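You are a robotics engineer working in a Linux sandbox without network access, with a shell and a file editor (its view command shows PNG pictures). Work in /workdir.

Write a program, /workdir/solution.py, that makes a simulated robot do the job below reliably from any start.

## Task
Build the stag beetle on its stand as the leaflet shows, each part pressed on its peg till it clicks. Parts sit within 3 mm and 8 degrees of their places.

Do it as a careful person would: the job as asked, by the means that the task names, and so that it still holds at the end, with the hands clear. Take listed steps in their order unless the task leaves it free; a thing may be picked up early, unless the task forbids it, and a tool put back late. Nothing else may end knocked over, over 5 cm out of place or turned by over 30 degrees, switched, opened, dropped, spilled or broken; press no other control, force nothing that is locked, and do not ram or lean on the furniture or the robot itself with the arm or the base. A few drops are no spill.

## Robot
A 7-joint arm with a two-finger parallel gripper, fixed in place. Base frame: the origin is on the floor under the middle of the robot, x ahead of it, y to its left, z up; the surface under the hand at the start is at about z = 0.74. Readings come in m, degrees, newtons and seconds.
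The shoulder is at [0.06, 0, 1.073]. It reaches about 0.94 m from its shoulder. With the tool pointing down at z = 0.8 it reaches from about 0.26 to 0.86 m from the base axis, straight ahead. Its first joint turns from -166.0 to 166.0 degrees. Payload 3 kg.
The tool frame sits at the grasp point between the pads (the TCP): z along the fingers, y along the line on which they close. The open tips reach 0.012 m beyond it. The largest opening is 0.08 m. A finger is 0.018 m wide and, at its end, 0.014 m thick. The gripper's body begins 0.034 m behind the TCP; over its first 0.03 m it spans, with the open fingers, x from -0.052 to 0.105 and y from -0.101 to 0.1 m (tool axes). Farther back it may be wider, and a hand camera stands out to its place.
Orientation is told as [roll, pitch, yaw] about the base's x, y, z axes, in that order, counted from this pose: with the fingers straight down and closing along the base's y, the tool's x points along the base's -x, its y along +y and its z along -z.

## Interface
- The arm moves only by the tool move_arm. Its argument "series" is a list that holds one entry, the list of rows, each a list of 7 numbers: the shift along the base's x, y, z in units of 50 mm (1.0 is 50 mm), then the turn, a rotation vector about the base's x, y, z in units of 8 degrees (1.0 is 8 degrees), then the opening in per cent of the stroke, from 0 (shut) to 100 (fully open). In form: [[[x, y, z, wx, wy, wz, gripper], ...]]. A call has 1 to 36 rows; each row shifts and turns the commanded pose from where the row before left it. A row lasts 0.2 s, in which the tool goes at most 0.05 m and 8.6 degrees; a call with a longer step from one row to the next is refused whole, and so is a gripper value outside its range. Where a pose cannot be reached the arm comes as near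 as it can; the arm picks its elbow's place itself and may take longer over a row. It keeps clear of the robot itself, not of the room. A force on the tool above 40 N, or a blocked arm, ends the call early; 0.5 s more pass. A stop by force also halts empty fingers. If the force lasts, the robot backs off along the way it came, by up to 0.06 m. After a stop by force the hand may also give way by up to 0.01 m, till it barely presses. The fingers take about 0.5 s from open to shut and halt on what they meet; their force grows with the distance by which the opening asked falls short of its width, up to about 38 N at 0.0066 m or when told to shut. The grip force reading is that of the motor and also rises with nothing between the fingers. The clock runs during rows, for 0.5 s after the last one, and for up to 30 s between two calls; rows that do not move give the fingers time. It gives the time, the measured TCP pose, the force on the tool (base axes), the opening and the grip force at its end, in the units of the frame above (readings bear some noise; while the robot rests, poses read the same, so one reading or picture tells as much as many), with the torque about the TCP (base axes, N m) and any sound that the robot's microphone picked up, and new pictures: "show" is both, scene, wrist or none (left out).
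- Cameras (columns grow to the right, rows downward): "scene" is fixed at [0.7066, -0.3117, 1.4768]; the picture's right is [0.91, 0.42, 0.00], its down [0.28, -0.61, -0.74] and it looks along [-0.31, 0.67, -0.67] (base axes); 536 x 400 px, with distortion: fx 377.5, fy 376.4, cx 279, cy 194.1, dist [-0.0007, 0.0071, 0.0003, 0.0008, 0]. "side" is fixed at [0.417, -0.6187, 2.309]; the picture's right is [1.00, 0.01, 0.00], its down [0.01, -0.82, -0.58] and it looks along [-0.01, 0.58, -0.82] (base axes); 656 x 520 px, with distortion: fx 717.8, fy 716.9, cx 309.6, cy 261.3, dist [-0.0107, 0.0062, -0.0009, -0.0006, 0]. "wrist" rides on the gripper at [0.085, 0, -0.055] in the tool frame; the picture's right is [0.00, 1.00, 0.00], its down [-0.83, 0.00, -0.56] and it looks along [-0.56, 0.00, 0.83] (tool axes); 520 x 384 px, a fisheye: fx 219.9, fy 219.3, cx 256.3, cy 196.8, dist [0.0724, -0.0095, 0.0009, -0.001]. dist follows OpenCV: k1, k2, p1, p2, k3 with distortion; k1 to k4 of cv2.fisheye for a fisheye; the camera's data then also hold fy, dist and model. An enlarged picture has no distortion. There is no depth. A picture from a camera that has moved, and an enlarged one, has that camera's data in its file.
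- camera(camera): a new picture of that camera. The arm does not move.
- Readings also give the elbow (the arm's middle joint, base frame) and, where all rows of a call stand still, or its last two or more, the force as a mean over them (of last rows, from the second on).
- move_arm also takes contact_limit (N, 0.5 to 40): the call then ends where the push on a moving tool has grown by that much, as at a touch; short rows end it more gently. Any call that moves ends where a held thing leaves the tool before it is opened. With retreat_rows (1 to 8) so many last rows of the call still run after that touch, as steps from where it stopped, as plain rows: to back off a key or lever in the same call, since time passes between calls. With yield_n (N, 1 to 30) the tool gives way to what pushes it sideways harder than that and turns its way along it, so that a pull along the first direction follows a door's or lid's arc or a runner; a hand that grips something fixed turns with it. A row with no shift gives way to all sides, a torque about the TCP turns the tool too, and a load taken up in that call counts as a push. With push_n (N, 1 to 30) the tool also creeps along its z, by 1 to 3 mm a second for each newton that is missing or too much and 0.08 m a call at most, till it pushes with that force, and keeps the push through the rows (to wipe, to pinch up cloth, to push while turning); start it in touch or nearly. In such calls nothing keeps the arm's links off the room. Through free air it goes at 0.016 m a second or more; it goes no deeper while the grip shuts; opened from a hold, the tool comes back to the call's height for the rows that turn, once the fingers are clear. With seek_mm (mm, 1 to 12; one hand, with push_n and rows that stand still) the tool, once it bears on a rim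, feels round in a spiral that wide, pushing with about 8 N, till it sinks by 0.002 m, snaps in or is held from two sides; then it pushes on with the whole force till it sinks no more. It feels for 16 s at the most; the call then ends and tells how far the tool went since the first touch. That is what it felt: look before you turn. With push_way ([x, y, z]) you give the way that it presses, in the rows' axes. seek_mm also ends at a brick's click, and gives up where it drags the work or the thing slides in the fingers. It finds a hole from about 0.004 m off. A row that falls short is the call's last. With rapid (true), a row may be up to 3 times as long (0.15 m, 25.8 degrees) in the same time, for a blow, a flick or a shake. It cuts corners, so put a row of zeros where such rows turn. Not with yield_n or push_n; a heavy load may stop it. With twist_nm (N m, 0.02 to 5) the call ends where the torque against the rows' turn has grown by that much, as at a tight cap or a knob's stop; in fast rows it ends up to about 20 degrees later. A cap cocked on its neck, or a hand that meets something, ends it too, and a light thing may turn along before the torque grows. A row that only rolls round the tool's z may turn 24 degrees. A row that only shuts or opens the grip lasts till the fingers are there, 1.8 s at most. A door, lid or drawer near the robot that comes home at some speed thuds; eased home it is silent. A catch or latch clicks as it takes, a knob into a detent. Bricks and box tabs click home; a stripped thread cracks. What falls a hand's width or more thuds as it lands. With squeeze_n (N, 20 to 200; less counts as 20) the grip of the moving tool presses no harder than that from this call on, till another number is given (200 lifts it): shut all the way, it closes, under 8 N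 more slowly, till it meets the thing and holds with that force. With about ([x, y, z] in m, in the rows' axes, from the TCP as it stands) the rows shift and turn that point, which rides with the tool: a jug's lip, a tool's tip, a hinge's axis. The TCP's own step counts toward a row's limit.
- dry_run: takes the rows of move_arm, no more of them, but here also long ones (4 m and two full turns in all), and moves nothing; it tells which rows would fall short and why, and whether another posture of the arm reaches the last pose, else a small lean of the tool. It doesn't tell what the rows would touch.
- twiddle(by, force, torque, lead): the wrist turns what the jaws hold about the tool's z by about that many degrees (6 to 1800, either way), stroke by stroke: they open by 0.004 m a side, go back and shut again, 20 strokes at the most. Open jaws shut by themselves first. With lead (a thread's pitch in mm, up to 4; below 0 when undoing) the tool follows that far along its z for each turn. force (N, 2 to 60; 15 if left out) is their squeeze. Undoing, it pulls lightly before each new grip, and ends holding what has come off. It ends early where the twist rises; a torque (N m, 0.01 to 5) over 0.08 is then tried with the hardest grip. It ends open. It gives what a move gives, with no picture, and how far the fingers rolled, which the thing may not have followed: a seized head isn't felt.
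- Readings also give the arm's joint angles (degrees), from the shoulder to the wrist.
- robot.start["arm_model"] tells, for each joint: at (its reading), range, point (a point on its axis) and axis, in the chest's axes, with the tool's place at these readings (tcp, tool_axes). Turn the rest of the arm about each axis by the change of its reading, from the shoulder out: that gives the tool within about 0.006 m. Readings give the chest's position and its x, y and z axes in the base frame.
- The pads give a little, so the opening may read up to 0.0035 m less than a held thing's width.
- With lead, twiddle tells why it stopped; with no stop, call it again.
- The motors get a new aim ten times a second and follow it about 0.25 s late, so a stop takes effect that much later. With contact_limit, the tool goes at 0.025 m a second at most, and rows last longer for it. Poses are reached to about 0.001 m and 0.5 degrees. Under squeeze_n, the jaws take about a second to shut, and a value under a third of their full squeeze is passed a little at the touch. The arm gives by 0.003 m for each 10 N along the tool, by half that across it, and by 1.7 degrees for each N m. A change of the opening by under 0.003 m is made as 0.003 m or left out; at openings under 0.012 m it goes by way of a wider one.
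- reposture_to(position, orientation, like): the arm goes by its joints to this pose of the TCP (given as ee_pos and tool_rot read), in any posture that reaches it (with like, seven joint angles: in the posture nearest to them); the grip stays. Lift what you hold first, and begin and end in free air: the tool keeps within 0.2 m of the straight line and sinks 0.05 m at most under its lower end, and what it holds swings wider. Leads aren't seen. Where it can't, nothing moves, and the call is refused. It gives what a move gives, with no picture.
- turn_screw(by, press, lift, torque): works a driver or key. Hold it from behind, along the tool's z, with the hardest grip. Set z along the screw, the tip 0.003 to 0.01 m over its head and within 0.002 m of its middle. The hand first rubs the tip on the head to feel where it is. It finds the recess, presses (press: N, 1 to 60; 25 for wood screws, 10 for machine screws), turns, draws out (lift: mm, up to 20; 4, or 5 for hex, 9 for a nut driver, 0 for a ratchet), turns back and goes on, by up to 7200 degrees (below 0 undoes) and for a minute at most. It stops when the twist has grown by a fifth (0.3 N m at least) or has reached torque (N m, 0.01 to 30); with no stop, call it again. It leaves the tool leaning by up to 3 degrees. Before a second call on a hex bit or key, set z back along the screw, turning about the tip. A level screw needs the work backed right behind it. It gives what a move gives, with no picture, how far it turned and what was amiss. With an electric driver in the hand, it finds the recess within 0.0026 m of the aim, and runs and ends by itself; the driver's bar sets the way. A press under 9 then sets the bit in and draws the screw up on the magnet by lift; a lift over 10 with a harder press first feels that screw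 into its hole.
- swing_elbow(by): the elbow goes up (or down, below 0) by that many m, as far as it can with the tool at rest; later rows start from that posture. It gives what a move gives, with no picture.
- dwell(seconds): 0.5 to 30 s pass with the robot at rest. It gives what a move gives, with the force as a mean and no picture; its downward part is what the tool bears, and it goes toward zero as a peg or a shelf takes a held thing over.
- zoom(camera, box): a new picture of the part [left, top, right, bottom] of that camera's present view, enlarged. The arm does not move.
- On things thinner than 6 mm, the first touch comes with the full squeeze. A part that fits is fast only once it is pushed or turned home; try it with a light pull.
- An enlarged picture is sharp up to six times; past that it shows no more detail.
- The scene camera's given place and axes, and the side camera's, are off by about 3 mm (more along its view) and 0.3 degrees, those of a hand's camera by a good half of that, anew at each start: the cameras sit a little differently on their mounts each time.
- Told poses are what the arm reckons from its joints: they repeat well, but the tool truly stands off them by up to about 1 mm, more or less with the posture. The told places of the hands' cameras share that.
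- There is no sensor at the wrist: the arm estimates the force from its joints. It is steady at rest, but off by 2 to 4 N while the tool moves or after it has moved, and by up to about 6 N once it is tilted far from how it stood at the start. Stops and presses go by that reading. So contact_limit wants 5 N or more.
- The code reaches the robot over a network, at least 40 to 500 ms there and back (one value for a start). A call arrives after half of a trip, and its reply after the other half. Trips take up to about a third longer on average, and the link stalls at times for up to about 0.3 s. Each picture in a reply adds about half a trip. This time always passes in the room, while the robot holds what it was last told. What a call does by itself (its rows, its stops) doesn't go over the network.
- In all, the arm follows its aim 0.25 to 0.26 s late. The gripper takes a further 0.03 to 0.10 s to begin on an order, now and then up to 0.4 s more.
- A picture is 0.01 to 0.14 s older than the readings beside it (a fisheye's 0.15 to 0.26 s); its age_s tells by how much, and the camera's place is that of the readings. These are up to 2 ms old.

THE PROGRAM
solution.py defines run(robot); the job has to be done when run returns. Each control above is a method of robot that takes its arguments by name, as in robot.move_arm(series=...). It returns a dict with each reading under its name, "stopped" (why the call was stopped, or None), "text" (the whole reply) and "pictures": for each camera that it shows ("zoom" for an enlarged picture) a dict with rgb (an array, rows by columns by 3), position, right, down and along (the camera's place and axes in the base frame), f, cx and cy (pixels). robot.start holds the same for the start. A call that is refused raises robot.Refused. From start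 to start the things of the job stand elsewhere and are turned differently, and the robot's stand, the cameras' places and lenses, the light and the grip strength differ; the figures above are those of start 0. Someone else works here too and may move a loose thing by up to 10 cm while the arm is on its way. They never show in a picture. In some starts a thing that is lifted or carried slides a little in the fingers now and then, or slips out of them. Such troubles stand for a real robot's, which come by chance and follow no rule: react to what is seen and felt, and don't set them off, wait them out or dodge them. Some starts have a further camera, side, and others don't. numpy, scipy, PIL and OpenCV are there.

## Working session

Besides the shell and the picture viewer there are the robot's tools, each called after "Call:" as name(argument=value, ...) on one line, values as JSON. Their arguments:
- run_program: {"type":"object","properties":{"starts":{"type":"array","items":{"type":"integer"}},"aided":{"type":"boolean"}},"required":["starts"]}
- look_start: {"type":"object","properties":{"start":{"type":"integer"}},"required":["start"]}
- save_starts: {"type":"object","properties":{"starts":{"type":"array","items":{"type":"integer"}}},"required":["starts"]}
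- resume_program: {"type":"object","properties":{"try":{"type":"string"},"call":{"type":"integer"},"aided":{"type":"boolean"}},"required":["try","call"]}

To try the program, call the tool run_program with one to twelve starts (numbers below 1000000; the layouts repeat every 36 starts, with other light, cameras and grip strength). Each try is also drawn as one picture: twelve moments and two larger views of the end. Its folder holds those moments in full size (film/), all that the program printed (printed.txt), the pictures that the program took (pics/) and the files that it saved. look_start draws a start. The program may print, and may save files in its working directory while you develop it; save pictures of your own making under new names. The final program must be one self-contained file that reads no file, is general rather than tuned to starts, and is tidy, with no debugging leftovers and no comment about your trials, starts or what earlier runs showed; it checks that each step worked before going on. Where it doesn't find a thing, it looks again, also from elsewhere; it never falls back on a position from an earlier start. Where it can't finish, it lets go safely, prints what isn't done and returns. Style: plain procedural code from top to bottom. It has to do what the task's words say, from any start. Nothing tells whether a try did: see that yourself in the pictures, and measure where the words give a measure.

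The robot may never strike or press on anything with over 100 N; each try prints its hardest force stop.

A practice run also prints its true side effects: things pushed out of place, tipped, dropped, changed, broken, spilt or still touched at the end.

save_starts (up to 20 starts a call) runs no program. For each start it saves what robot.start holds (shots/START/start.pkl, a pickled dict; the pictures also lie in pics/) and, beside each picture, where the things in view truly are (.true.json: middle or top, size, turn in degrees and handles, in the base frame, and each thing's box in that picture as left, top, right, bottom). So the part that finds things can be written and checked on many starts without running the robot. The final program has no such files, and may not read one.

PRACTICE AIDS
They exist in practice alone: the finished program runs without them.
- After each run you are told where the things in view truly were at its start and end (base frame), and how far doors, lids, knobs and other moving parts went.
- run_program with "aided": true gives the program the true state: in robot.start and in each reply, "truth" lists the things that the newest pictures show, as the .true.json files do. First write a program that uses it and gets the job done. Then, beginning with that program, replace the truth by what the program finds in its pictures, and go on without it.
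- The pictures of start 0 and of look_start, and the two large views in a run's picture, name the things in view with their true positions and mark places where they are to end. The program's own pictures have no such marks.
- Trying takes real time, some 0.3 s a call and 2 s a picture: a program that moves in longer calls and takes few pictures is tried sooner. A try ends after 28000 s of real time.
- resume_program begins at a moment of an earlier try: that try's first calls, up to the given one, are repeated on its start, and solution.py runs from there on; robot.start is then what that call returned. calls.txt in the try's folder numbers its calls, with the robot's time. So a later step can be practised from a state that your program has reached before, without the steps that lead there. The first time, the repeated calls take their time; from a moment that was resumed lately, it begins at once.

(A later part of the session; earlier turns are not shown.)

```bash
cd /workdir && cat src/g_plan.py src/f_x_fallen.py
```

```text
# ---------------------------------------------------------------- choosing grips and places

# In a part's frame: the pads' middle (x, y), the fingertips' height, the pads' heading and the width between them.
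FITTING_GRIPS = {
    "hind leg": [(-3.5, 0, 7, 0, 14)], "middle leg": [(-1, 0, 7, 0, 14)], "front leg": [(-2, 0, 7, 0, 14)],
    "jaw": [(0, -2.5, 7, 90, 14)], "feeler": [(0.3, 0, 7, 0, 14)], "wing": [(20, 2.2, 3, 5.2, 6.5)],
    "wing case": [(-0.5, 0, 2.5, 0, 14)], "thorax": [(0, -2, 12.5, 90, 55.4), (0, 13, 19.5, 90, 38.6)],
    "abdomen": [(0, 2.3, 5, 90, 47.5)], "head": [(0, 9.5, 13.8, 0, 35)], "neck shield": [(0, -0.5, 14, 90, 61)],
    "name plate": [(0, 0, 3, 90, 63.6)]}
# Grips that only serve to lay a part somewhere else.
SPARE_GRIPS = {
    "hind leg": [(18.5, -10.9, 1.2, -30.5, 12), (-3.5, 0, 1.2, 0, 14), (42, -44, 1.2, -79, 7)],
    "middle leg": [(21, -1.2, 1.2, -3.8, 12), (-1, 0, 1.2, 0, 14), (54, -18.5, 1.2, -53, 7)],
    "front leg": [(19.5, 5.3, 1.2, 15.5, 12), (-2, 0, 1.2, 0, 14), (45, 28.5, 1.2, 65, 7)],
    "jaw": [(0, -2.5, 1.2, 90, 14), (7.5, 16, 1.2, 56, 11.5), (11, 44, 1.2, 90, 23)],
    "feeler": [(17.3, 6.9, 1.2, 21.8, 4.6), (26.8, 29, 1.2, 82, 10)],
    "wing": [(-3, 0, 2.8, 0, 14), (52, 3.7, 2.8, -4, 6)],
    "wing case": [(58, 8, 2, 8, 39.5), (58, 8, 2, 28, 43), (58, 8, 2, -12, 43), (80, 10, 2, 6, 36)],
    "thorax": [(0, 1, 8, 0, 47.5), (0, 1, 8, 90, 55.4)],
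    "abdomen": [(0, -5, 4, 0, 60), (0, -1, 4, 60, 53), (0, -1, 4, 120, 53), (0, -4, 4, 30, 60), (0, -4, 4, 150, 60)],
    "head": [(0, 9.5, 8, 0, 35), (0, 9.5, 8, 20, 47), (0, 9.5, 8, -20, 47), (0, 6.5, 8, 90, 77.2)],
    "neck shield": [(0, -0.5, 8, 0, 31), (0, -0.5, 8, 20, 37), (0, -0.5, 8, -20, 37), (0, -0.5, 8, 90, 61)],
    "name plate": [(0, 0, 2, 0, 17.7)]}
STAND_GRIPS = {"stand": [(0, -95, 19.2, 90, 16)]}
# Spots on a part's top on which the shut fingertips can press; the first lies over the socket.
TOUCHES = {
    "hind leg": [(-1, 0, 11), (21.6, -12.7, 12.2), (44, -54, 8)],
    "middle leg": [(-1, 0, 11), (23.7, -1.4, 12), (58, -24, 8)],
    "front leg": [(-1, 0, 11), (20.4, 5.5, 12.7), (48, 35, 8.3)],
    "jaw": [(0, -1, 11), (15, 30, 11.8), (16, 52, 10.1), (9, 64.5, 7.6)], "feeler": [(0, 0, 11), (26.3, 29, 6.4)],
    "wing": [(-1, 0, 11), (70, -18, 1.8), (96, -21, 1.8), (48, -21, 1.8), (75, -32, 1.8)],
    "wing case": [(-1, 0, 11), (58, 8, 16), (55, -1, 14.5), (61, 17, 14.5), (80, 11, 14.5)],
    "thorax": [(0, 14, 38.7)], "abdomen": [(0, -4, 22)], "head": [(0, 4.5, 24)], "neck shield": [(0, -0.5, 27)],
    "name plate": [(0, 0, 15.2), (-22, 0, 15.2), (22, 0, 15.2)]}
# The parts that leave the fingers no room to press them while they are held: the height at which they're let go.
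LET_GO = {"wing": 1.0, **{kind: 4.3 for kind in LIMB_PEGS}}


def kind_of(name):
    return name.replace("left ", "").replace("right ", "")


def grips_of(name, table):
    """The tool's poses in the part's frame for the table's grips, either way round and leaning."""
    grips, left = [], name.startswith("left")
    hub_hidden = table is FITTING_GRIPS and name not in MIDDLE_PARTS
    for rank, (x, y, tips, heading, width) in enumerate(table[kind_of(name)]):
        x, heading = (-x, 180 - heading) if left else (x, heading)
        opening = np.clip(width + 9, 13, 80)
        for flip in (0, 180):
            for lean in range(-16, 41, 8):
                tip = pose(x, y, tips + 9 * abs(np.sin(np.radians(lean))), heading + flip) @ pose(x=-0.15 * lean)
                T = tip @ hand_pose(0, 0, 0, 0, lean) @ pose(z=-12)
                own = apply(inverse(T), SURFACES[name][::1 + 3 * (name == "stand")])
                if min(box_gap(own, box) for box in HAND + finger_boxes(width + 2, opening)) > 0:
                    grips.append({"pose": T, "width": width, "opening": opening, "key": (name, x, y, heading + flip),
                                  "cost": 3 * rank + 0.5 * abs(lean) + (flip / 12 if hub_hidden else 0)})
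    return grips


def firm_spots(name, T):
    """The spots of the table above on a part that lies upright at this pose."""
    return apply(T, np.multiply(TOUCHES[kind_of(name)], (-1 if name.startswith("left") else 1, 1, 1)))


def top_spots(name, T):
    """Spots all over the top of a part that lies any way round, from its middle outwards."""
    body, spots = apply(T, SURFACES[name]), []
    for point in sorted(body[::20], key=lambda p: np.linalg.norm(p - body.mean(0))):
        top = max(near(body, point, 3), key=lambda p: p[2])
        if all(np.linalg.norm(top - spot) > 14 for spot in spots):
            spots.append(top)
    return spots[:8]


def touches_of(name, T, spots, yaw):
    """Like grips, the tool's poses at which the shut fingertips or their lower edge lie on the spots."""
    touches, body = [], apply(T, SURFACES[name])
    for (k, spot), heading, lean in product(enumerate(spots), range(0, 360, 10), (-30, -20, -10, 0, 12, 26, 38, 46)):
        U = hand_pose(*spot, yaw + heading, lean) @ pose(9 * np.sign(lean), 0, -12)
        own = apply(inverse(U), near(body, spot, 40))
        over = -min(box_gap(own, box) for box in [(-9, 9, -14, 14, -34, 12)] + finger_boxes(0, 0)[1:3])
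        if over < 0.8:
            touches.append({"pose": inverse(T) @ U, "width": 0, "opening": 0, "key": (name, k, heading // 90, -1),
                            "cost": abs(lean) + 8 * max(over, 0) + 2 * k})
    return touches


def pinch_lines(name):
    """Frames whose y axes run through two sides of the part that face each other, with the widths between those."""
    lines = []
    for s, shift in product([s for s in SHAPES[name] if s["radius"] > 7],
                            ((0, 0, -0.23), (0, 0, 0), (-0.38, 0, -0.1), (0.38, 0, -0.1))):
        size = np.ptp(s["corners"], axis=0)
        centre = s["middle"] + size * shift * (size[0] > 50, 1, 1)
        for turn in [(0, 0, yaw) for yaw in range(0, 180, 10)] + [(90, 0, 0)]:
            frame, ends = twist(centre, turn), []
            for planes in (other["planes"] for other in SHAPES[name]):
                slope = planes[:, :3] @ frame[:3, 1] + 1e-9
                reach = -(planes @ frame[:, 3]) / slope
                i, o = np.where(slope < 0, reach, -np.inf).argmax(), np.where(slope > 0, reach, np.inf).argmin()
                ends += [(reach[i], -slope[i]), (reach[o], slope[o])] if reach[i] < reach[o] else []
            (low, square_low), (high, square_high) = min(ends), max(ends)
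            frame = frame @ pose(y=(low + high) / 2)
            if min(square_low, square_high) > 0.99 and 4 < high - low < 72 and not any(
                    np.linalg.norm((frame - F)[:3, 3]) < 3 and abs(frame[:3, 1] @ F[:3, 1]) > 0.99 for F, _ in lines):
                lines.append((frame, high - low))
    return lines


def loose_grips(job, name, T):
    """Grips for a part that lies any way round."""
    grips, leans = [], (-30, -23, -15, 0, 15, 30, 44)
    for (k, (frame, width)), side, lean in product(enumerate(pinch_lines(name)), (1, -1), leans):
        (x, y, z), opening = side * (T @ frame)[:3, 1], np.clip(width + 9, 13, 80)
        roll = np.degrees(np.arcsin(np.clip(z, -1, 1)))
        hand = hand_pose(*(T @ frame)[:3, 3], np.degrees(np.arctan2(-x, y)), lean, roll)
        cost = np.linalg.norm(frame[:3, 3] - middle_of(name)) / 8 + 60 / width + abs(lean) / 8 + abs(roll) / 3
        for depth, aside in product((6, 3, 0), (0, -5, 5)) if abs(roll) < 34 else ():
            U = hand @ pose(aside, 0, depth - 12)
            if apply(U, box_corners(finger_boxes(width, opening)))[:, 2].min() > job["mat"][2, 3] + 0.8:
                own = apply(inverse(U) @ T, SURFACES[name][::2])
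                if min(box_gap(own, box) for box in HAND + finger_boxes(width + 2.5, opening)) > 0:
                    grips.append({"pose": inverse(T) @ U, "width": width, "opening": opening,
                                  "key": (name, k, side, 0), "cost": cost + abs(aside) / 2 + (6 - depth) ** 2 / 3})
                    break
    return grips + [g for g in all_grips(name) if abs((T @ g["pose"])[2, 1]) < 0.5 and tilt_of(T) < 35
                    and apply(T @ g["pose"], box_corners(finger_boxes(0, g["opening"])))[:, 2].min() > job["mat"][2, 3]]


def releases(job, name, grips):
    """The grips, each with the pose over the origin in which it would best let the part go to come to rest upright."""
    tilts = np.degrees(np.arccos(-np.c_[resting_directions(name)[:, 2], DIRECTIONS[:, 2]]))
    outcome = (0.6 * tilts[:, 0] + 35 * (tilts[:, 0] > 20) + 0.3 * tilts[:, 1])[NEIGHBOURS].mean(1)
    angles = list(product(range(-30, 101, 10), range(-50, 51, 10)))
    hands = np.array([hand_pose(0, 0, 0, 0, lean, roll) for lean, roll in angles])
    awkward = np.array([abs(lean) / 8 + abs(roll) / 5 for lean, roll in angles])
    chosen = []
    for grip in grips:
        parts = hands @ inverse(grip["pose"])
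        hanging = 1 - (parts[:, 2, :3] @ SURFACES[name][::3].T).min(1) - parts[:, 2, 3]
        corners = np.vstack([HAND_CORNERS, box_corners(finger_boxes(0, letting_go(grip)))])
        margins = np.where(np.arange(len(corners)) < len(HAND_CORNERS), 5, 1.5)
        height = np.maximum((margins - hands[:, 2, :3] @ corners.T).max(1), hanging)
        cost = outcome[(-parts[:, 2, :3] @ DIRECTIONS.T).argmax(1)] + awkward + 0.9 * (height - hanging) + height / 8
        k = cost.argmin()
        chosen.append({**grip, "cost": grip["cost"] + cost[k], "release": raised(parts[k], height[k])})
    return chosen


def letting_go(grip):
    """The opening at which a part falls clear of the fingers."""
    return min(grip["width"] + 20, 80)


def strain(job, T, narrowest, widest, points):
    """How tight it is for the arm to come straight down to a pose: 0 with room to spare, infinite with none."""
    _, span, last_joint = posture(T)
    spare = min((709 - span) / 3, (160 - abs(last_joint + 45)) / 1.5)
    fingers = finger_boxes(narrowest, widest)
    beside = points[points[:, 2] > apply(T, box_corners(fingers))[:, 2].min() + (1.0 if widest == 0 else -0.7)]
    for dz in (0, 15, 35, 55):
        U = backed(T, dz)
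        if not reachable(U):
            return np.inf
        spare = min(spare, 2 * boxes_gap(job, U, fingers, beside) - 1.5)
        spare = min(spare, hand_gap(job, U, points) - 4) if spare > 0 else spare
        if spare <= 0:
            return np.inf
    return 3 * max(0, 8 - spare)


def placing_grips(job, name, stand, points):
    """The grips with which the part can be set on its peg, with the cost of doing so, the cheapest first."""
    seat = raised(stand @ SEATS[name], LET_GO.get(kind_of(name), 0) + 1.5)
    points = near(points, seat[:3, 3], 380)
    grips = [{**g, "cost": g["cost"] + strain(job, seat @ g["pose"], g["width"], g["width"] + 4, points)}
             for g in grips_of(name, FITTING_GRIPS)]
    return sorted((g for g in grips if np.isfinite(g["cost"])), key=lambda g: g["cost"])


def best_grip(job, name, T, grips, points, ends=()):
    """The cheapest of the grips for which there is room with the thing at this pose and the end poses, or None."""
    points = near(points, T[:3, 3], 450)
    best, least = None, np.inf
    for grip in sorted(grips, key=lambda g: g["cost"]):
        cost = grip["cost"] + job["failed"].count(grip["key"]) * 25
        for U in (T, *ends):
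            if cost < least:
                cost += strain(job, U @ grip["pose"], grip["width"], grip["opening"], points)
        if cost < least:
            best, least = grip, cost
    return best


def lifting_grip(job, name, T, grips, points):
    """The best grip, unless something hangs over the part."""
    body = apply(T, SURFACES[name][::5])
    above = near(points[points[:, 2] > max(T[2, 3] + 28, body[:, 2].max())], body.mean(0), 90)
    if len(above) and KDTree(above[:, :2]).query(body[:, :2])[0].min() < 2:
        return None
    return best_grip(job, name, T, grips, points)


def all_grips(name):
    return grips_of(name, SPARE_GRIPS) + grips_of(name, FITTING_GRIPS)


def beetle_points(job, name):
    """Points on the parts that go on the stand before this one."""
    return np.vstack([np.zeros((0, 3))] + [apply(job["poses"]["stand"] @ SEATS[part], SURFACES[part][::3])
                                           for part in ORDER[:ORDER.index(name)]])


def floor_gaps(job, bodies, points):
    """How far each of the bodies' points in the mat's frame keeps from the other points, as seen from above."""
    def cells(p):
        return (p[..., 1] + 300).astype(int).clip(0, 599), (p[..., 0] + 700).astype(int).clip(0, 1399)

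    ground = np.ones((600, 1400), np.uint8)
    ground[cells(apply(inverse(job["mat"]), points))] = 0
    return cv2.distanceTransform(ground, cv2.DIST_L2, 3)[cells(bodies)]


def free_spot(job, name, T, grip, next_grips, later):
    """A pose like T over the mat to which the grip can take the part, and where one of the next grips works.

    A tilted part also needs the room into which it falls.
    """
    mat, points, body = job["mat"], obstacles(job, [name]), apply(T, SURFACES[name][::12])
    foot, upright = pose(*body[body[:, 2].argmin()]), pose(yaw=yaw_of(T)) @ inverse(twist(turn=rotation_of(T)))
    body = np.vstack([body, apply(foot @ upright @ inverse(foot), body)])
    middle = np.r_[body.mean(0)[:2], mat[2, 3]]
    places = plane_grid(np.arange(-400, 401, 20), np.arange(-130, 131, 20)).reshape(-1, 3)
    far = np.linalg.norm(apply(mat, places) - SHOULDER, axis=1)
    way = np.linalg.norm(apply(mat, places) - middle, axis=1)
    spots = []
    for turn in range(-180, 180, 20):
        U = pose(yaw=turn - yaw_of(mat)) @ pose(*-middle)
        bodies = places[:, None] + apply(U, body)
        gap = np.minimum(floor_gaps(job, bodies, later).min(1), ((425, 155) - abs(bodies[..., :2])).min((1, 2)))
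        outwards = (apply(mat, places) - SHOULDER)[:, :2] @ (mat @ U @ T @ grip["pose"])[:2, 2] / far
        cost = way / 15 + abs(turn) / 15 + np.maximum(30 + tilt_of(T) / 2 - gap, 0) + np.maximum(far - 720, 0) / 4
        cost += 60 * np.maximum(outwards - 0.3, 0)
        roomy = gap > 8 + tilt_of(T) / 4
        spots += [(c, mat @ pose(*place) @ U @ T) for c, place in zip(cost[roomy], places[roomy])]
    spots = [U for _, U in sorted(spots, key=lambda spot: spot[0])
             if reachable(U @ grip["pose"]) and reachable(fingers_down(raised(U @ grip["pose"], 60)))
             and any(reachable(U @ g["pose"]) for g in next_grips[:4])]
    for U in spots[:60] + spots[60::12]:
        if strain(job, U @ grip["pose"], grip["width"], grip["opening"], points) < 15 and any(
                strain(job, U @ g["pose"], g["width"], g["opening"], later) < 15 for g in next_grips[:4]):
            return U
    return None


def slides(job, name, T, points):
    """The free ways for a part along the mat, each as its length and two shifts from T, the shortest first."""
    mat = job["mat"]
    body, cells = apply(inverse(mat) @ T, SURFACES[name][::6]), plane_grid(np.arange(-25, 26), np.arange(-25, 26))
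    heights = points[:, 2] - mat[2, 3]
    gaps = floor_gaps(job, body + 10 * cells[:, :, None],
                      points[(heights > body[:, 2].min() - 2) & (heights < body[:, 2].max() + 3)])
    crowding = (np.maximum(5 - gaps, 0) ** 2).sum(-1)
    leaving = crowding < crowding[25, 25] * (1 - np.linalg.norm(cells, axis=-1) / 6)
    clear = gaps.min(-1) > np.clip(gaps[25, 25].min() - 0.5, 1, 5)
    low, high = np.minimum((-428, -158, 0) - body.min(0), 0), np.maximum((428, 158, 0) - body.max(0), 0)
    on_mat = ((10 * cells >= low) & (10 * cells <= high)).all(-1)
    free = {(x, y) for x, y, _ in cells[on_mat & (clear | leaving)]}

    def straight_from(start):
        for dx, dy in product((-1, 0, 1), repeat=2):
            x, y = start[0] + dx, start[1] + dy
            while (dx or dy) and (x, y) in free:
                yield x, y
                x, y = x + dx, y + dy

    ways = {}
    for corner in [(0, 0), *straight_from((0, 0))]:
        for end in straight_from(corner):
            length = 10 * (np.hypot(*corner) + np.hypot(*np.subtract(end, corner))) + 5 * any(corner)
            if length < ways.get(end, [np.inf])[0] and (length < 80 or end[0] % 2 == end[1] % 2 == 0):
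                ways[end] = (length, *(mat[:3, :2] @ cell * 10 for cell in (corner, end)))
    return sorted(ways.values(), key=lambda way: way[0] + 0.2 * way[2] @ mat[:3, 1])


def free_drag(job, name, T, next_grips, later, longest=400):
    """A touch and two shifts through which it can drag the part to where one of the next grips works; or None."""
    points, later = near(obstacles(job, [name]), T[:3, 3], 600), near(later, T[:3, 3], 600)

    def usable(spots):
        return [t for t in touches_of(name, T, spots, yaw_of(job["mat"]))
                if np.isfinite(strain(job, T @ t["pose"], 0, 0, points))]

    touches, tries = (tilt_of(T) < 1 and usable(firm_spots(name, T))) or usable(top_spots(name, T)), 0
    for length, corner, end in slides(job, name, T, points) if touches else ():
        goal = pose(*end) @ T
        grip = length <= longest and tries < 30 and lifting_grip(job, name, goal, next_grips, later)
        if grip and strain(job, goal @ grip["pose"], grip["width"], grip["opening"], later) < 9:
            path = [pose(*shift) @ T for shift in (end, corner, (corner + end) / 2, corner / 2)]
            touch, tries = best_grip(job, name, T, touches, points, path), tries + 1
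            if touch:
                return touch, (corner, end)
    return None


# ---------------------------------------------------------------- finding a part that has fallen

CELL = 4
SPIRAL = np.arange(2500)
DIRECTIONS = Rotation.from_euler("yz", np.c_[np.arccos(np.linspace(-1, 1, 2500)), 2.39996 * SPIRAL]).apply((0, 0, 1))
NEIGHBOURS = KDTree(DIRECTIONS).query(DIRECTIONS, 20)[1]


def resting_directions(name):
    """For each of the part's directions that may point down as it's let go, the one that does when it lies still."""
    hulls = [ConvexHull(s["corners"]) for s in SHAPES[name]]
    centre = np.average([h.points.mean(0) for h in hulls], axis=0, weights=[h.volume for h in hulls])
    height = ((np.vstack([h.points for h in hulls]) - centre) @ DIRECTIONS.T).max(0)
    end = NEIGHBOURS[SPIRAL, height[NEIGHBOURS].argmin(1)]
    for _ in range(8):
        end = end[end]
    return DIRECTIONS[end]


def painted_skin(name, chance):
    """Points strewn over a part's outside, about its middle, with their normals and their colours' numbers."""
    rows = []
    for s in SHAPES[name]:
        points = surface_points([s], 1.5)
        for other in SHAPES[name]:
            if other is not s:
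                points = points[(points @ other["planes"][:, :3].T + other["planes"][:, 3]).max(1) > 0.05]
        if s["colour"] in PAINTS:
            normals = s["planes"][(points @ s["planes"][:, :3].T + s["planes"][:, 3]).argmax(1), :3]
            rows += [(*p, *n, list(PAINTS).index(s["colour"])) for p, n in zip(points - middle_of(name), normals)]
    rows = chance.permutation(rows)
    return rows[:, :3], rows[:, 3:6], rows[:, 6].astype(int)


def evidence(view, colours, scene, mat):
    """For each colour, a coarse picture that is above zero where it shows and no known thing explains it.

    The rarer one of the part's colours is, the more it counts. With the pictures come the known things' distances.
    """
    t = tones(cv2.resize(view["rgb"], None, fx=1 / CELL, fy=1 / CELL, interpolation=cv2.INTER_AREA), view["white"])
    pixels = (plane_grid(np.arange(t.shape[1]), np.arange(t.shape[0]))[..., :2] + 0.5) * CELL - 0.5
    depth, shown = (a.reshape(t.shape[:2]) for a in first_hit(view, pixels.reshape(-1, 2), scene))
    alike = np.array([np.minimum(likeness(t, colour) / 0.4, 1) for colour in PAINTS])
    known = np.max([a * ndimage.binary_dilation(shown == c, np.ones((3, 3))) for a, c in zip(alike, PAINTS)], axis=0)
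    share = np.bincount(colours, minlength=len(PAINTS))[:, None, None] / len(colours)
    own = (alike * (share > 0)).max(0)
    ground = ground_behind(view, pixels.reshape(-1, 2), mat).reshape(pixels.shape)
    weight = (1 - known) * np.where((abs(ground - (0, 20)) < (445, 200)).all(-1), 1, 0.15)
    return np.minimum(1.6 * own - 1, 0) + weight * (0.3 * own + 0.7 * alike / np.sqrt(share + 0.03)), depth


def evidence_at(view, maps, points, colours):
    """The evidence for its colour behind each point, none where a known thing hides it, and its cell's number."""
    value, depth = maps
    pixels = project(view, points)
    u, v = np.moveaxis((pixels / CELL).astype(int).clip(0, np.array(depth.shape[::-1]) - 1), -1, 0)
    seen = in_picture(view, pixels) & (np.linalg.norm(points - view["pose"][:3, 3], axis=-1) < depth[v, u] + 3)
    return value[colours, v, u] * seen, v * depth.shape[1] + u


def likely_poses(job, name, views, point):
    """Poses around a point in which the part's outside covers the most evidence, found by trial and error."""
    chance, table = np.random.default_rng(len(job["failed"])), job["mat"][2, 3]
    scene = [(other, T) for other, T in job["poses"].items() if other != name and other not in job["lost"]]
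    body, normals, colours = painted_skin(name, chance)
    maps = [evidence(view, colours, scene + view["fingers"], job["mat"]) for view in views]
    corners = body[ConvexHull(body).vertices]

    def rate(turns, places, count):
        """Lifts the places out of the table, and gives each pose's score."""
        places[:, 2] = np.maximum(places[:, 2], table - (turns[:, 2] @ corners.T).min(1))
        points, total = body[:count] @ turns.transpose(0, 2, 1) + places[:, None], 0
        for view, m in zip(views, maps):
            value, cells = evidence_at(view, m, points, colours[:count])
            facing = np.einsum("ni,nij->nj", view["pose"][:3, 3] - places, turns) @ normals[:count].T > 0
            cells = np.where(facing, cells, -1)
            order = cells.argsort(1)
            fresh = np.diff(np.take_along_axis(cells, order, 1), prepend=-1) > 0
            total = total + (np.take_along_axis(value, order, 1) * fresh).sum(1)
        return total

    space = np.vstack([plane_grid(np.arange(-150, 151, 3), np.arange(-150, 151, 3), z).reshape(-1, 3)
                       for z in range(3, 100, 4)]) + (*point[:2], table)
    odds = np.exp(8 * np.mean([evidence_at(view, m, space, np.bincount(colours).argmax())[0]
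                               for view, m in zip(views, maps)], axis=0))
    odds *= np.exp(-np.linalg.norm((space - point)[:, :2], axis=1) / 30)
    rests = np.array([Rotation.align_vectors([(0, 0, -1)], [down])[0].as_matrix()
                      for down in np.unique(resting_directions(name), axis=0)])
    turns = np.vstack([rests[chance.integers(len(rests), size=8000)], Rotation.random(8000, chance).as_matrix(),
                       Rotation.from_rotvec(chance.normal(0, 0.3, (8000, 3))).as_matrix()])
    turns = Rotation.from_euler("z", chance.uniform(0, 7, (len(turns), 1))).as_matrix() @ turns
    places = space[chance.choice(len(space), len(turns), p=odds / odds.sum())]
    places -= np.einsum("nij,nj->ni", turns, body[chance.integers(len(body), size=len(turns))])
    scores = rate(turns, places, 100)
    for keep, count, sizes in ((700, 250, np.geomspace(9, 2.5, 36)), (150, 1500, np.geomspace(4, 0.7, 60))):
        best = np.argsort(-scores)[:keep]
        turns, places = turns[best], places[best]
        scores = rate(turns, places, count)
        for size in sizes:
            steps = chance.normal(0, size, (2, keep, 3)) * (chance.random((2, keep, 3)) < 0.5)
            trial = Rotation.from_rotvec(steps[0] * 1.5 / radius_of(name)).as_matrix() @ turns, places + steps[1]
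            new = rate(*trial, count)
            better = new > scores
            turns[better], places[better], scores[better] = trial[0][better], trial[1][better], new[better]
    poses, outlines = [], []
    for k in np.argsort(-scores):
        placed = corners @ turns[k].T + places[k]
        if all(np.linalg.norm(placed - other, axis=1).mean() > 6 for other in outlines):
            outlines.append(placed)
            poses.append(twist(places[k], Rotation.from_matrix(turns[k]).as_rotvec(True)) @ pose(*-middle_of(name)))
    return poses


def could_lie(job, name, T):
    """Whether a part at this pose would rest on something, without being sunk in it."""
    body = apply(T, SURFACES[name][::4])
    sunk, gaps = body[:, 2] < job["mat"][2, 3] - 4, [body[:, 2].min() - job["mat"][2, 3]]
    for other, U in around(job, name, T):
        local = apply(inverse(U), body)
        outside = np.min([(local @ s["planes"][:, :3].T + s["planes"][:, 3]).max(1) for s in SHAPES[other]], axis=0)
        sunk |= outside < -2
        gaps.append(outside.min())
    return sunk.mean() < 0.06 and min(gaps) < 7


def distance_between(name, T, U):
    """How far a part's points move on average from one pose to another."""
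    return np.linalg.norm(apply(T - U, SURFACES[name][::40]), axis=1).mean()


def seek(job, name, views, point):
    """The best score and pose for a part that may lie any way round, on the table or on other things."""
    def fitted(T, coarse):
        return refit(views, name, T, around(job, name, T), T @ pose(*middle_of(name)), (4, 4, 4, 12, 12, 12),
                     (3, 3, 3, 12, 12, 12) if coarse > 1 else None, coarse)

    def nudged(view, T):
        return refit([view], name, T, around(job, name, T), pose(*T[:3, 3]), (1, 1, 0.01, 0.01, 0.01, 0.01))

    def rated(T, exact=False):
        scenes = [(view, name, nudged(view, T) if exact else T, around(job, name, T) + view["fingers"])
                  for view in views]
        in_sight = sum(edge_share(*s)[1] for s in scenes) / (sum(edge_share(*s[:3])[1] for s in scenes) + 1)
        refuted = sum(other == name and distance_between(name, T, U) < 5 for other, U in job["refuted"])
        trust = min(in_sight / 0.7, 1) * could_lie(job, name, T) * 0.9 ** refuted
        return np.mean([agreement(*s) for s in scenes]) * trust, T

    fits = sorted((rated(fitted(T, 2)) for T in likely_poses(job, name, views, point)[:40]), key=lambda fit: -fit[0])
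    fits = [rated(fitted(T, 1), True) for _, T in fits[:6]]
    known = {other: T for other, T in job["poses"].items() if other not in [name, *job["lost"]]}
    flat = [pose(*T[:2, 3], job["mat"][2, 3], yaw_of(T)) for _, T in fits if tilt_of(T) < 25]
    for T in flat + list(recognise(views[:1], job["mat"], [name], known).values()):
        score, T = rated(readable(views, name, settle(views, name, T, around(job, name, T), 4)), True)
        fits.append((1.1 * score, T))
    return max(fits, key=lambda fit: fit[0])
```

```bash
cd /workdir && sed -n 1,300p src/h_build.py
```

```text
# ---------------------------------------------------------------- looking closely

def around(job, name, T):
    """The other things near enough to hide a thing or to show behind it."""
    middle = apply(T, middle_of(name))
    return [(other, U) for other, U in job["poses"].items() if other != name and other not in job["lost"]
            and np.linalg.norm(apply(U, middle_of(other)) - middle) < radius_of(name) + radius_of(other) + 30]


def refit(views, name, T, others, pivot, spread, search=None, coarse=1):
    """Fits a pose by shifts along and turns about the pivot's axes, each about its spread."""
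    scale = views[-1]["f"] / np.linalg.norm((pivot - views[-1]["pose"])[:3, 3])

    def moved(x):
        return pivot @ twist(x[:3], x[3:]) @ inverse(pivot) @ T

    return moved(align(lambda x: [(v, name, moved(x), [*others, *v["fingers"]]) for v in views], spread,
                       [max(2, round(coarse * mm * scale)) for mm in (1.4, 1.0, 0.7, 0.5, 0.5)], search))


def shows(view, name, T, others, least=0.52):
    """Whether a close picture shows the thing at this pose. Gloss may hide its colours."""
    scene = [*others, *view["fingers"]]
    return edge_share(view, name, T, scene)[0] > least or agreement(view, name, T, scene) > 0.38


def look_over(job, point, sought=None):
    """Brings the poses of the things around a point up to date, and looks there for those that are missing."""
    point = np.r_[point[:2], job["mat"][2, 3] + 10]
    view = look_at(job, point, 150, 275)
    if not view:
        return
    for name, T in list(job["poses"].items()):
        shown = in_picture(view, project(view, apply(T, SURFACES[name][::20]))).mean()
        if name not in job["lost"] and shown > (0.55 if name == "stand" else 0.9):
            others = around(job, name, T)
            scene, T = others + view["fingers"], settle([view], name, T, others, 5)
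            if agreement(view, name, T, scene) > 0.45:
                job["poses"][name] = T
            elif edge_share(view, name, T, scene)[1] > 0.6 * edge_share(view, name, T)[1]:
                job["lost"].add(name)
    known = {name: T for name, T in job["poses"].items() if name not in job["lost"]}
    unseen = [name for name in ORDER if name not in [*job["poses"], *job["fitted"], job["held"]]]
    job["poses"].update(recognise([view], job["mat"], unseen, known))
    if "stand" in job["lost"]:
        for T in recognise([view], job["mat"], ["stand"], known).values():
            job["poses"]["stand"] = T
            job["lost"].discard("stand")
    missing = [name for name in ORDER if name in job["lost"] and name != sought
               and np.linalg.norm(apply(job["poses"][name], middle_of(name)) - point) < 150]
    if sought in ORDER and not is_known(job, sought):
        missing.insert(0, sought)
    views, above = [view], job["aim"]
    for shift in ((0, 120, 0), (75, 0, 0), (0, -120, 0), (-60, 0, 0)) if missing else ():
        if len(views) < 4 and travel(job, pose(*pose(yaw=yaw_of(above @ DOWN))[:3, :3] @ shift) @ above):
            views.append(photograph(job, disc(point, 140)))
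    for name in missing:
        job["guesses"].setdefault(name, []).append(seek(job, name, views, point))
        accept_guess(job, name, 0.42)


def is_known(job, name):
    return name in job["poses"] and name not in job["lost"]


def accept_guess(job, name, least):
    """Takes the best of the guesses at a missing part's pose for true, if its score is high enough."""
    score, T = max(job["guesses"].get(name, [(0, None)]), key=lambda guess: guess[0])
    if score > least:
        job["poses"][name] = T
        job["lost"].discard(name)
        del job["guesses"][name]


def find(job, name):
    """Makes sure that the thing's pose is known, searching from where it was last seen outwards."""
    last = apply(job["poses"][name], middle_of(name)) if name in job["poses"] else job["tool"][:3, 3]
    places = apply(job["mat"], [*product(range(-425, 426, 170), (-80, 80), [0]),
                                *product((-470, -300, 300, 470), [190], [0])])
    places = [last] * (name in job["poses"]) + sorted(places, key=lambda p: np.linalg.norm(p - last))
    for k, point in enumerate(places):
        if is_known(job, name):
            break
        look_over(job, point, name)
        accept_guess(job, name, 0.42 if k < 2 else 0.34 if k < len(places) - 1 else 0.27)
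    return is_known(job, name)


def lies_flat(job, name):
    return tilt_of(job["poses"][name]) < 1 and abs(job["poses"][name][2, 3] - job["mat"][2, 3]) < 4


# ---------------------------------------------------------------- handling things on the table

def close_in(job, name, grip):
    """Comes down to just above a grip or a touch, and measures the thing's pose on the way."""
    straighten_arm(job)
    views, points = [], obstacles(job, [name])
    for height, search in ((55, (7, 7, 0, 0, 0, 7)), (16, None)):
        T = job["poses"][name]
        target = T @ grip["pose"]
        if not (move(job, [backed(target, height)], rest=2, contact_limit=8) if views
                else travel(job, backed(target, height), grip["opening"], rest=4)):
            return False
        views.append(photograph(job, near(apply(T, SURFACES[name]), target[:3, 3], 70)))
        others, middle = around(job, name, T), pose(*apply(T, middle_of(name)))
        if lies_flat(job, name):
            level = job["mat"][2, 3]
            if not search:
                job["levels"].append(refit(views, name, T, others, middle, (3, 3, 1, 0.02, 0.02, 3))[2, 3])
                job["mat"][2, 3] = np.median(job["levels"] + [level])
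                level = job["mat"][2, 3] + np.clip(0.6 * (job["levels"][-1] - job["mat"][2, 3]), -0.5, 0.5)
            T = pose(*T[:2, 3], level, yaw_of(T))
            T = refit(views[-1:], name, T, others, middle, (3, 3, 0.01, 0.01, 0.01, 3), search)
        else:
            T = refit(views, name, T, others, middle, (2, 2, 0.4, 1, 1, 2), search and (4, 4, 0, 0, 0, 4))
        if not shows(views[-1], name, T, others, 0.52 if search or lies_flat(job, name) else 0.35):
            job["lost"].add(name)
            job["refuted"].append((name, job["poses"][name]))
            return False
        job["poses"][name] = readable(views, name, T, 0.33)
        if job["poses"][name] is not T or not has_room(job, T @ grip["pose"], grip["width"], grip["opening"], points):
            return False
    return True


def rise(job, height=50, opening=None):
    """Opens the fingers as told, or less if their backs meet something, and goes straight up, slowly at first."""
    if opening is not None:
        move(job, [], opening, rest=1)
        if job["width"] < job["opening"] - 1:
            move(job, [], min(job["width"] - 2, job["opening"] - 3), rest=1)
    return move(job, [backed(job["aim"], distance) for distance in (3, 7, 13, height)])


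def back_off(job, name, grip):
    """Leaves a thing after a grip or a touch went wrong, and looks over its surroundings."""
    rise(job, opening=max(grip["opening"], job["width"]))
    if name not in job["lost"]:
        job["failed"].append(grip["key"])
    look_over(job, apply(job["poses"][name], middle_of(name)))


def width_fits(job, grip):
    return abs(job["width"] + 1 - grip["width"]) < 2.5 + 0.12 * grip["width"]


def take_hold(job, name, grip):
    """Shuts the fingers on a thing. Tells whether they hold it."""
    if close_in(job, name, grip):
        target = job["poses"][name] @ grip["pose"]
        aim = led(job, target)
        move(job, [backed(aim, 13), aim], step=4, rest=1, contact_limit=8)
        if job["tool"][2, 3] - target[2, 3] < 2.2:
            move(job, [], 0, rest=1)
            if width_fits(job, grip):
                return True
    back_off(job, name, grip)
    return False


def still_held(job):
    """Tells whether the fingers still hold the part; if not, notes that it has to be sought a little way back."""
    if job["held"] and job["width"] < 1.5:
        T = job["tool"] @ job["in hand"]
        back = (job["source"] - T)[:2, 3]
        place = T[:2, 3] + back * min(50 / (np.linalg.norm(back) + 1), 1)
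        job["poses"][job["held"]] = pose(*place, job["mat"][2, 3], yaw_of(T))
        job["lost"].add(job["held"])
        job["held"] = None
    return job["held"] is not None


def pick_up(job, name, grip):
    if not take_hold(job, name, grip):
        return False
    job["held"], job["grip"], job["source"] = name, grip, job["poses"].pop(name)
    job["in hand"] = inverse(job["tool"]) @ job["source"]
    move(job, [raised(job["aim"], 12)], step=6)
    return still_held(job)


def lay_down(job, spot):
    """Lets the held part go just over the mat at this pose."""
    name, grip = job["held"], job["grip"]
    target = spot @ grip["pose"]
    lowest = apply(target @ job["in hand"], SURFACES[name])[:, 2].min() - job["mat"][2, 3]
    if travel(job, raised(target, 18 - min(lowest, 0))):
        if move(job, [raised(target, 6)], contact_limit=6):
            move(job, [led(job, raised(target, 0.5))], step=2, rest=1, contact_limit=6)
        if still_held(job):
            job["poses"][name], job["held"] = raised(spot, -lowest * (tilt_of(spot) > 1)), None
            if not (lies_flat(job, name) and width_fits(job, grip)) or tilt_of(job["in hand"] @ grip["pose"]) > 12:
                job["lost"].add(name)
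            rise(job, opening=grip["opening"])
            if tilt_of(target @ DOWN) > 52:
                travel(job, fingers_down(job["aim"]), 80)
    still_held(job)


def drag(job, name, touch, shifts):
    """Draws a part along the mat under the shut fingertips."""
    if close_in(job, name, touch):
        target = job["poses"][name] @ touch["pose"]
        aim = led(job, target)
        move(job, [raised(aim, 13), raised(aim, 1)], step=4, contact_limit=8)
        if job["tool"][2, 3] - target[2, 3] < 4:
            move(job, [raised(aim, -2.5)], step=1, rest=1)
            move(job, [pose(*shift) @ job["aim"] for shift in shifts], step=5, rest=2, contact_limit=18)
            job["poses"][name] = pose(*(job["tool"] - target)[:2, 3]) @ job["poses"][name]
            if not lies_flat(job, name):
                job["lost"].add(name)
                job["failed"].append(touch["key"])
            rise(job)
            return
    back_off(job, name, touch)


def relocate(job, name, next_grips):
    """Takes a part to, or towards, where one of the next grips will work. Tells whether there was a way to try."""
    T, points = job["poses"][name], obstacles(job, [name])
    later = np.vstack([points, beetle_points(job, name)])
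    grip = lifting_grip(job, name, T, all_grips(name), points)
    flat = kind_of(name) in ("wing", "wing case")
    plan = free_drag(job, name, T, next_grips, later, 400 if flat else 100) if flat or not grip else None
    spot = free_spot(job, name, T, grip, next_grips, later) if grip and not plan else None
    if spot is not None:
        if pick_up(job, name, grip):
            lay_down(job, spot)
        return True
    plan = plan or free_drag(job, name, T, *((next_grips, later) if grip else (all_grips(name), points)))
    if plan:
        drag(job, name, *plan)
    return bool(plan)


def set_upright(job, name):
    """Takes up a part that has fallen awry, turns it and lets it go over free mat; or drags it to where it can.

    Tells whether there was a way to try.
    """
    T, points = job["poses"][name], obstacles(job, [name])
    grips = releases(job, name, loose_grips(job, name, T))
    easy = [g for g in grips if g["cost"] < min(g["cost"] for g in grips) + 25]
    for choice in (easy, grips):
        for _ in range(5):
            grip = lifting_grip(job, name, T, choice, points)
            if not grip:
                break
            hand, wide = T @ grip["pose"] @ DOWN, {**grip, "opening": letting_go(grip)}
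            release = pose(*hand[:2, 3], job["mat"][2, 3], yaw_of(hand)) @ grip["release"]
            spot = free_spot(job, name, release, wide, [wide], points)
            if spot is not None:
                if pick_up(job, name, grip):
                    job["grip"] = wide
                    job["failed"].append(grip["key"])
                    lay_down(job, spot)
                return True
            choice = [g for g in choice if g is not grip]
        plan = free_drag(job, name, T, choice, points)
        if plan:
            drag(job, name, *plan)
            return True
    return False


def slide_stand(job, distance):
    """Pulls the stand away from the wall by the name plate's peg, or pushes it back, if the way is free."""
    stand, points = job["poses"]["stand"], obstacles(job, ["stand"])
    path = [pose(*-d * job["mat"][:3, 1]) @ stand for d in np.linspace(0, distance, 7)[1:]]
    tree = KDTree(near(points, stand[:3, 3], 300))
    body = np.vstack([SURFACES["stand"], SURFACES["bare stand"]])[::3]
    if any(tree.query(apply(T, body), distance_upper_bound=4)[0].min() < 4 for T in path):
        return
    grip = best_grip(job, "stand", stand, grips_of("stand", STAND_GRIPS), points, path[1::2])
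    if grip and take_hold(job, "stand", grip):
        before = job["tool"]
        move(job, [path[-1] @ inverse(stand) @ job["aim"]], step=4, rest=2, contact_limit=18)
        job["poses"]["stand"] = pose(*(job["tool"] - before)[:2, 3]) @ job["poses"]["stand"]
        job["pulled"] += (before - job["tool"])[:3, 3] @ job["mat"][:3, 1]
        rise(job, opening=grip["opening"])


def make_room(job):
    """Keeps the stand far enough from the leaflet for the hand, and in the end within 40 mm of where it was."""
    waiting = [name for name in ORDER[4:10] + ["head"] if name not in job["fitted"]]
    if not waiting and job["pulled"] > 42 and "name plate" not in job["fitted"]:
        slide_stand(job, 36 - job["pulled"])
    for distance in range(0, 71 - int(job["pulled"]), 10):
        stand = pose(*-distance * job["mat"][:3, 1]) @ job["poses"]["stand"]
        if all(any(g["cost"] < (20 if distance else 26) for g in placing_grips(job, name, stand, job["room"]))
               for name in waiting):
            if distance:
                slide_stand(job, distance)
            break


def clear_way(job, name):
```

```bash
cd /workdir && sed -n 300,600p src/h_build.py
```

```text
def clear_way(job, name):
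    """Moves one of the parts that this part would shut in from its place. Tells whether it tried to."""
    stand = job["poses"]["stand"]
    placed = apply(stand @ SEATS[name], SURFACES[name])
    tree, reach = KDTree(placed[:, :2]), ORDER.index(name) + 1
    for other in [part for part in ORDER[reach:] if part in job["poses"] and part not in job["lost"]]:
        T = job["poses"][other]
        if tree.query(apply(T, SURFACES[other][::10])[:, :2])[0].min() < 110:
            later = np.vstack([obstacles(job, [name, other] + ORDER[reach:ORDER.index(other)]), placed])
            if not lifting_grip(job, other, T, all_grips(other), later):
                if relocate(job, other, placing_grips(job, other, stand, job["room"]) or all_grips(other)):
                    return True
    return False


# ---------------------------------------------------------------- fitting parts

# Where to feel for a peg after each miss, ahead of and beside the place that the pictures give.
FEELING = [(0, 0), (0, 0), (1.5, 0), (-1.5, 0), (0, 0), (0, 1.5), (0, -1.5)]


def measure_hold(job, name, view, swing):
    """Fits the held part's pose, which may have slid or turned between the pads. Tells how well it fits."""
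    held, pads = job["tool"] @ job["in hand"], job["tool"] @ pose(z=6)
    behind = [("stand", job["poses"]["stand"])]

    def fitted(x, z, pitch, spread, search=None):
        start = pads @ twist((x, 0, z), (0, pitch, 0)) @ inverse(pads) @ held
        T = refit([view], name, start, behind, pads, spread, search)
        slide = inverse(pads) @ T @ inverse(held) @ pads
        doubt = 0.04 * max(slide[2, 3], -2 * slide[2, 3]) + 0.008 * abs(rotation_of(slide)[1])
        return edge_share(view, name, T, behind + view["fingers"])[0] - (0.04 + doubt) * (spread[0] > 1), T

    fits = [fitted(0, 0, 0, (1, 1, 0.02, 0.1, 0.1 + swing / 3, 2), (2, 1.5, 0, 0, swing, 2))]
    if fits[0][0] < 0.8:
        fits += [fitted(x, z, pitch, (4, 1, z + 0.02, 1, 10, 2))
                 for x, z, pitch in product((-4, 0, 4), (0, 3), (-8, 0, 8))]
        fits += [fitted(0, 0, 0, (4, 1, z + 0.02, 1, 10, 2), (7, 1, 2 * z, 0, 20, 2)) for z in (0, 3)]
    share, held = max(fits, key=lambda fit: fit[0])
    job["in hand"] = inverse(job["tool"]) @ held
    view["fingers"].append((name, held))
    return share


def sight(job, name, radius, swing=0.0):
    """A picture from which it is measured how the part lies in the hand and where the stand is, or None."""
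    stand, held = job["poses"]["stand"], job["tool"] @ job["in hand"]
    seat = stand @ SEATS[name]
    view = photograph(job, np.vstack([disc(apply(held, (0, 0, 8)), radius), disc(seat[:3, 3], radius)]))
    share = measure_hold(job, name, view, swing)
    stand = refit([view], "stand", stand, [], seat, (2, 2, 0.01, 0.01, 0.01, 1),
                  np.multiply((6, 6, 0, 0, 0, 3), 1 if radius > 50 else 0.3).tolist())
    if edge_share(view, "stand", stand, view["fingers"])[0] < 0.35:
        job["lost"].add("stand")
        return None
    job["poses"]["stand"] = pose(*stand[:2, 3], job["poses"]["stand"][2, 3], yaw_of(stand))
    held, half = job["tool"] @ job["in hand"], pose(yaw=180)
    if readable([view], name, held, 0.33) is not held:
        job["source"], job["in hand"] = job["source"] @ half, job["in hand"] @ half
        job["grip"] = {**job["grip"], "pose": half @ job["grip"]["pose"]}
        return None
    return view if share > 0.35 and width_fits(job, job["grip"]) else None


def level_stand(job, name, views):
    """Measures the stand's height from two pictures, and goes by the middle one of all such measurements."""
    stand = job["poses"]["stand"]
    seat = stand @ SEATS[name]
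    job["stand levels"].append(refit(views, "stand", stand, [], seat, (2, 2, 1, 0.01, 0.01, 1))[2, 3])
    stand = pose(*stand[:2, 3], np.median(job["stand levels"]), yaw_of(stand))
    job["poses"]["stand"] = refit(views, "stand", stand, [], seat, (2, 2, 0.01, 0.01, 0.01, 1))


def off_seat(job, name):
    """The held part's pose as seen from its seat."""
    return inverse(job["poses"]["stand"] @ SEATS[name]) @ job["tool"] @ job["in hand"]


def seated_tool(job, name):
    return job["poses"]["stand"] @ SEATS[name] @ inverse(job["in hand"])


def wiggle_down(job, target, clear, top):
    """Lines the part up at a clear height and goes down in small circles, so that the peg's top finds the hole."""
    for height in (clear + 1, clear, clear - 0.3):
        move(job, [led(job, raised(target, height))], step=2, rest=2, contact_limit=6)
        if height == clear and np.hypot(*(job["tool"] - target)[:2, 3]) < 0.5:
            break
    aim = led(job, target)
    circles = [pose(1.1 * np.cos(1.25 * k), 1.1 * np.sin(1.25 * k), z) @ aim
               for k, z in enumerate(np.linspace(clear - 1, top - 4, 24 if clear < top + 2 else 31))]
    move(job, [*circles, raised(aim, top - 4.7)], step=1.8, rest=3, contact_limit=12)


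def press(job, seated):
    """Pushes straight down beyond a tool pose, harder each time and giving way sideways, till there is a click."""
    unloaded, aim = job["force"] * (1, 1, 0), led(job, seated)
    for depth in np.arange(2, 22, 2.5):
        if not move(job, [raised(aim, -depth)], step=1.5, rest=3, contact_limit=30):
            break
        push = job["force"] - unloaded
        if job["clicked"] or push[2] > 31:
            break
        aim = pose(*0.15 * push[:2]) @ aim
    move(job, [raised(job["tool"], -0.5)], rest=1)


def lower_onto_peg(job, name):
    """Carries the held part to its peg and lowers it, pressing if the grip allows. Tells whether it's on the peg."""
    top = 6.5 if name == "name plate" else 8 if name in MIDDLE_PARTS else 9
    clear, swing = 12.7 if name in BODY_PEGS else top + 1.5, 12 if kind_of(name) == "wing" else 0
    for attempt in range(4):
        target = seated_tool(job, name)
        if not (move(job, [raised(job["aim"], 14), raised(target, 45)], rest=4) if attempt
                else travel(job, raised(target, 45), rest=4)):
            return False
        above = sight(job, name, 55, swing if attempt else 0)
        target = seated_tool(job, name)
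        if (not above or tilt_of(job["in hand"] @ job["grip"]["pose"]) > 9 + swing / 2
                or not has_room(job, raised(target, 6), job["width"], job["width"], obstacles(job))
                or not move(job, [raised(target, clear + 2.5)], rest=2, contact_limit=8)):
            return False
        close = sight(job, name, 36)
        if not close:
            return False
        level_stand(job, name, [above, close])
        aside = pose(yaw=yaw_of(target @ DOWN))[:3, :2] @ FEELING[job["misses"] % len(FEELING)]
        wiggle_down(job, pose(*aside) @ seated_tool(job, name), clear, top)
        if not still_held(job):
            return False
        seen = sight(job, name, 45, swing)
        off = off_seat(job, name)
        if seen and np.hypot(*off[:2, 3]) < 3 and off[2, 3] < top + 0.5 and tilt_of(off) < 6:
            if kind_of(name) not in LET_GO:
                press(job, raised(job["tool"], -off[2, 3]))
            if job["clicked"] or off_seat(job, name)[2, 3] < top - 3.2 + 0.4 * min(job["misses"], 3):
                return True
        job["misses"] += 1
    return False


def set_in_place(job, name):
    """Puts the held part on its peg and lets go of it."""
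    job["clicked"] = False
    if lower_onto_peg(job, name) or job["clicked"]:
        lower = LET_GO.get(kind_of(name), np.inf) - off_seat(job, name)[2, 3]
        if lower < 0:
            move(job, [raised(job["aim"], lower)], step=1, rest=1, contact_limit=6)
        width, points = job["grip"]["width"], obstacles(job)
        play = next((d for d in (9, 7, 5.5) if has_room(job, raised(job["tool"], -2), width, width + d + 2, points)), 4)
        job["held"], job["on peg"] = None, name
        job["poses"][name] = job["poses"]["stand"] @ SEATS[name]
        rise(job, 32, width + play)


def seen_on_peg(job, name):
    """Tells whether a picture from where the hand is shows the part on its peg."""
    stand = job["poses"]["stand"]
    seat = stand @ SEATS[name]
    view = photograph(job, disc(apply(seat, (0, 0, 8)), 50))
    stand = refit([view], "stand", stand, [(name, seat)], seat, (2, 2, 0.01, 0.01, 0.01, 1), (4, 4, 0, 0, 0, 2))
    if edge_share(view, "stand", stand, [(name, seat), *view["fingers"]])[0] > 0.4:
        job["poses"]["stand"] = pose(*stand[:2, 3], job["poses"]["stand"][2, 3], yaw_of(stand))
    seat, tilt = job["poses"]["stand"] @ SEATS[name], 0.1 if job["clicked"] else 5
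    scene = [("stand", job["poses"]["stand"])]
    T = refit([view], name, seat, scene, seat, (1, 1, 0.2 * tilt, tilt, tilt, 1), (1, 1, 0.3 * tilt, tilt, tilt, 1))
    job["poses"][name] = seat
    return shows(view, name, T, scene)


def press_with_fingertips(job, name):
    """Presses a part that sits loosely on its peg home."""
    seat, yaw = job["poses"][name], yaw_of(job["aim"] @ DOWN)
    touches = [{**t, "cost": t["cost"] + abs(wrap(yaw_of(seat @ t["pose"] @ DOWN) - yaw)) / 15}
               for t in touches_of(name, seat, firm_spots(name, seat)[:1], yaw_of(seat))]
    touch = best_grip(job, name, seat, touches, obstacles(job, [name]))
    if touch:
        target = seat @ touch["pose"]
        job["failed"].append(touch["key"])
        if travel(job, raised(target, 24), 0, rest=1):
            move(job, [raised(target, 9)], rest=2, contact_limit=8)
            press(job, target)
            rise(job, 32)


def fasten(job, name):
    """Counts the part on its peg as fitted if it has clicked, and else presses it or finds that it isn't there."""
    there = seen_on_peg(job, name)
    if not there:
        move(job, [], 0, rest=1)
    if not there and job["width"] > 1.5:
        job["held"], job["on peg"] = name, None
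        del job["poses"][name]
    elif not job["clicked"] and (there or job["misses"] % 2 == 0):
        press_with_fingertips(job, name)
        job["misses"] += not job["clicked"]
    elif not job["clicked"]:
        job["on peg"] = None
        job["lost"].add(name)
    if job["clicked"] and job["on peg"]:
        job["on peg"] = None
        del job["poses"][name]
        job["fitted"].append(name)
        shape_stand(job["fitted"])


def put_back(job):
    """Empties the hand: where the part came from, else on free mat, else on whatever is below."""
    if still_held(job):
        rise(job, 25)
        lay_down(job, job["source"])
    if still_held(job):
        spot = free_spot(job, job["held"], job["source"], job["grip"], [job["grip"]], obstacles(job))
        if spot is not None:
            lay_down(job, spot)
    if still_held(job):
        name, T = job["held"], job["tool"] @ job["in hand"]
        height = apply(T, SURFACES[name])[:, 2].min() - job["mat"][2, 3]
        move(job, [raised(job["aim"], 1 - height)], step=5, contact_limit=6)
        job["poses"][name], job["held"] = raised(T, -height), None
        job["lost"].add(name)
        rise(job, opening=letting_go(job["grip"]))


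def work_on(job, name):
    """Takes the next step towards fitting a part. Tells whether there was one."""
    if job["on peg"]:
        fasten(job, name)
        return True
    if not (find(job, "stand") and find(job, name)):
        return False
    for part in [part for part in ORDER if is_known(job, part) and not lies_flat(job, part)]:
        if set_upright(job, part):
            put_back(job)
            return find(job, part) or part != name
    if not lies_flat(job, name):
        job["lost"].add(name)
        job["failed"].append(name)
        return True
    make_room(job)
    if job["lost"] & {"stand", name} or clear_way(job, name):
        return True
    points = obstacles(job, [name])
    grips = placing_grips(job, name, job["poses"]["stand"], points)
    grip = lifting_grip(job, name, job["poses"][name], grips, points)
    if not grip:
        return bool(grips) and relocate(job, name, grips)
    if pick_up(job, name, grip):
        set_in_place(job, name)
    return True


def withdraw(job):
    """Takes the open hand up and away from the beetle."""
    rise(job, 40)
    travel(job, home_pose(job), 80)


def run(robot):
    job = begin(robot)
    try:
        if survey(job) or survey(job):
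            for name in ORDER:
                find(job, name)
            for name in ORDER:
                job["misses"] = 0
                for _ in range(30):
                    if name in job["fitted"] or not work_on(job, name):
                        break
                    put_back(job)
                if name not in job["fitted"]:
                    break
        withdraw(job)
    except robot.Refused as refusal:
        print("The robot refused a call:", refusal)
    left = [name for name in ORDER if name not in job["fitted"]]
    print("Not fitted: " + ", ".join(left) if left else "The beetle is built.")
```

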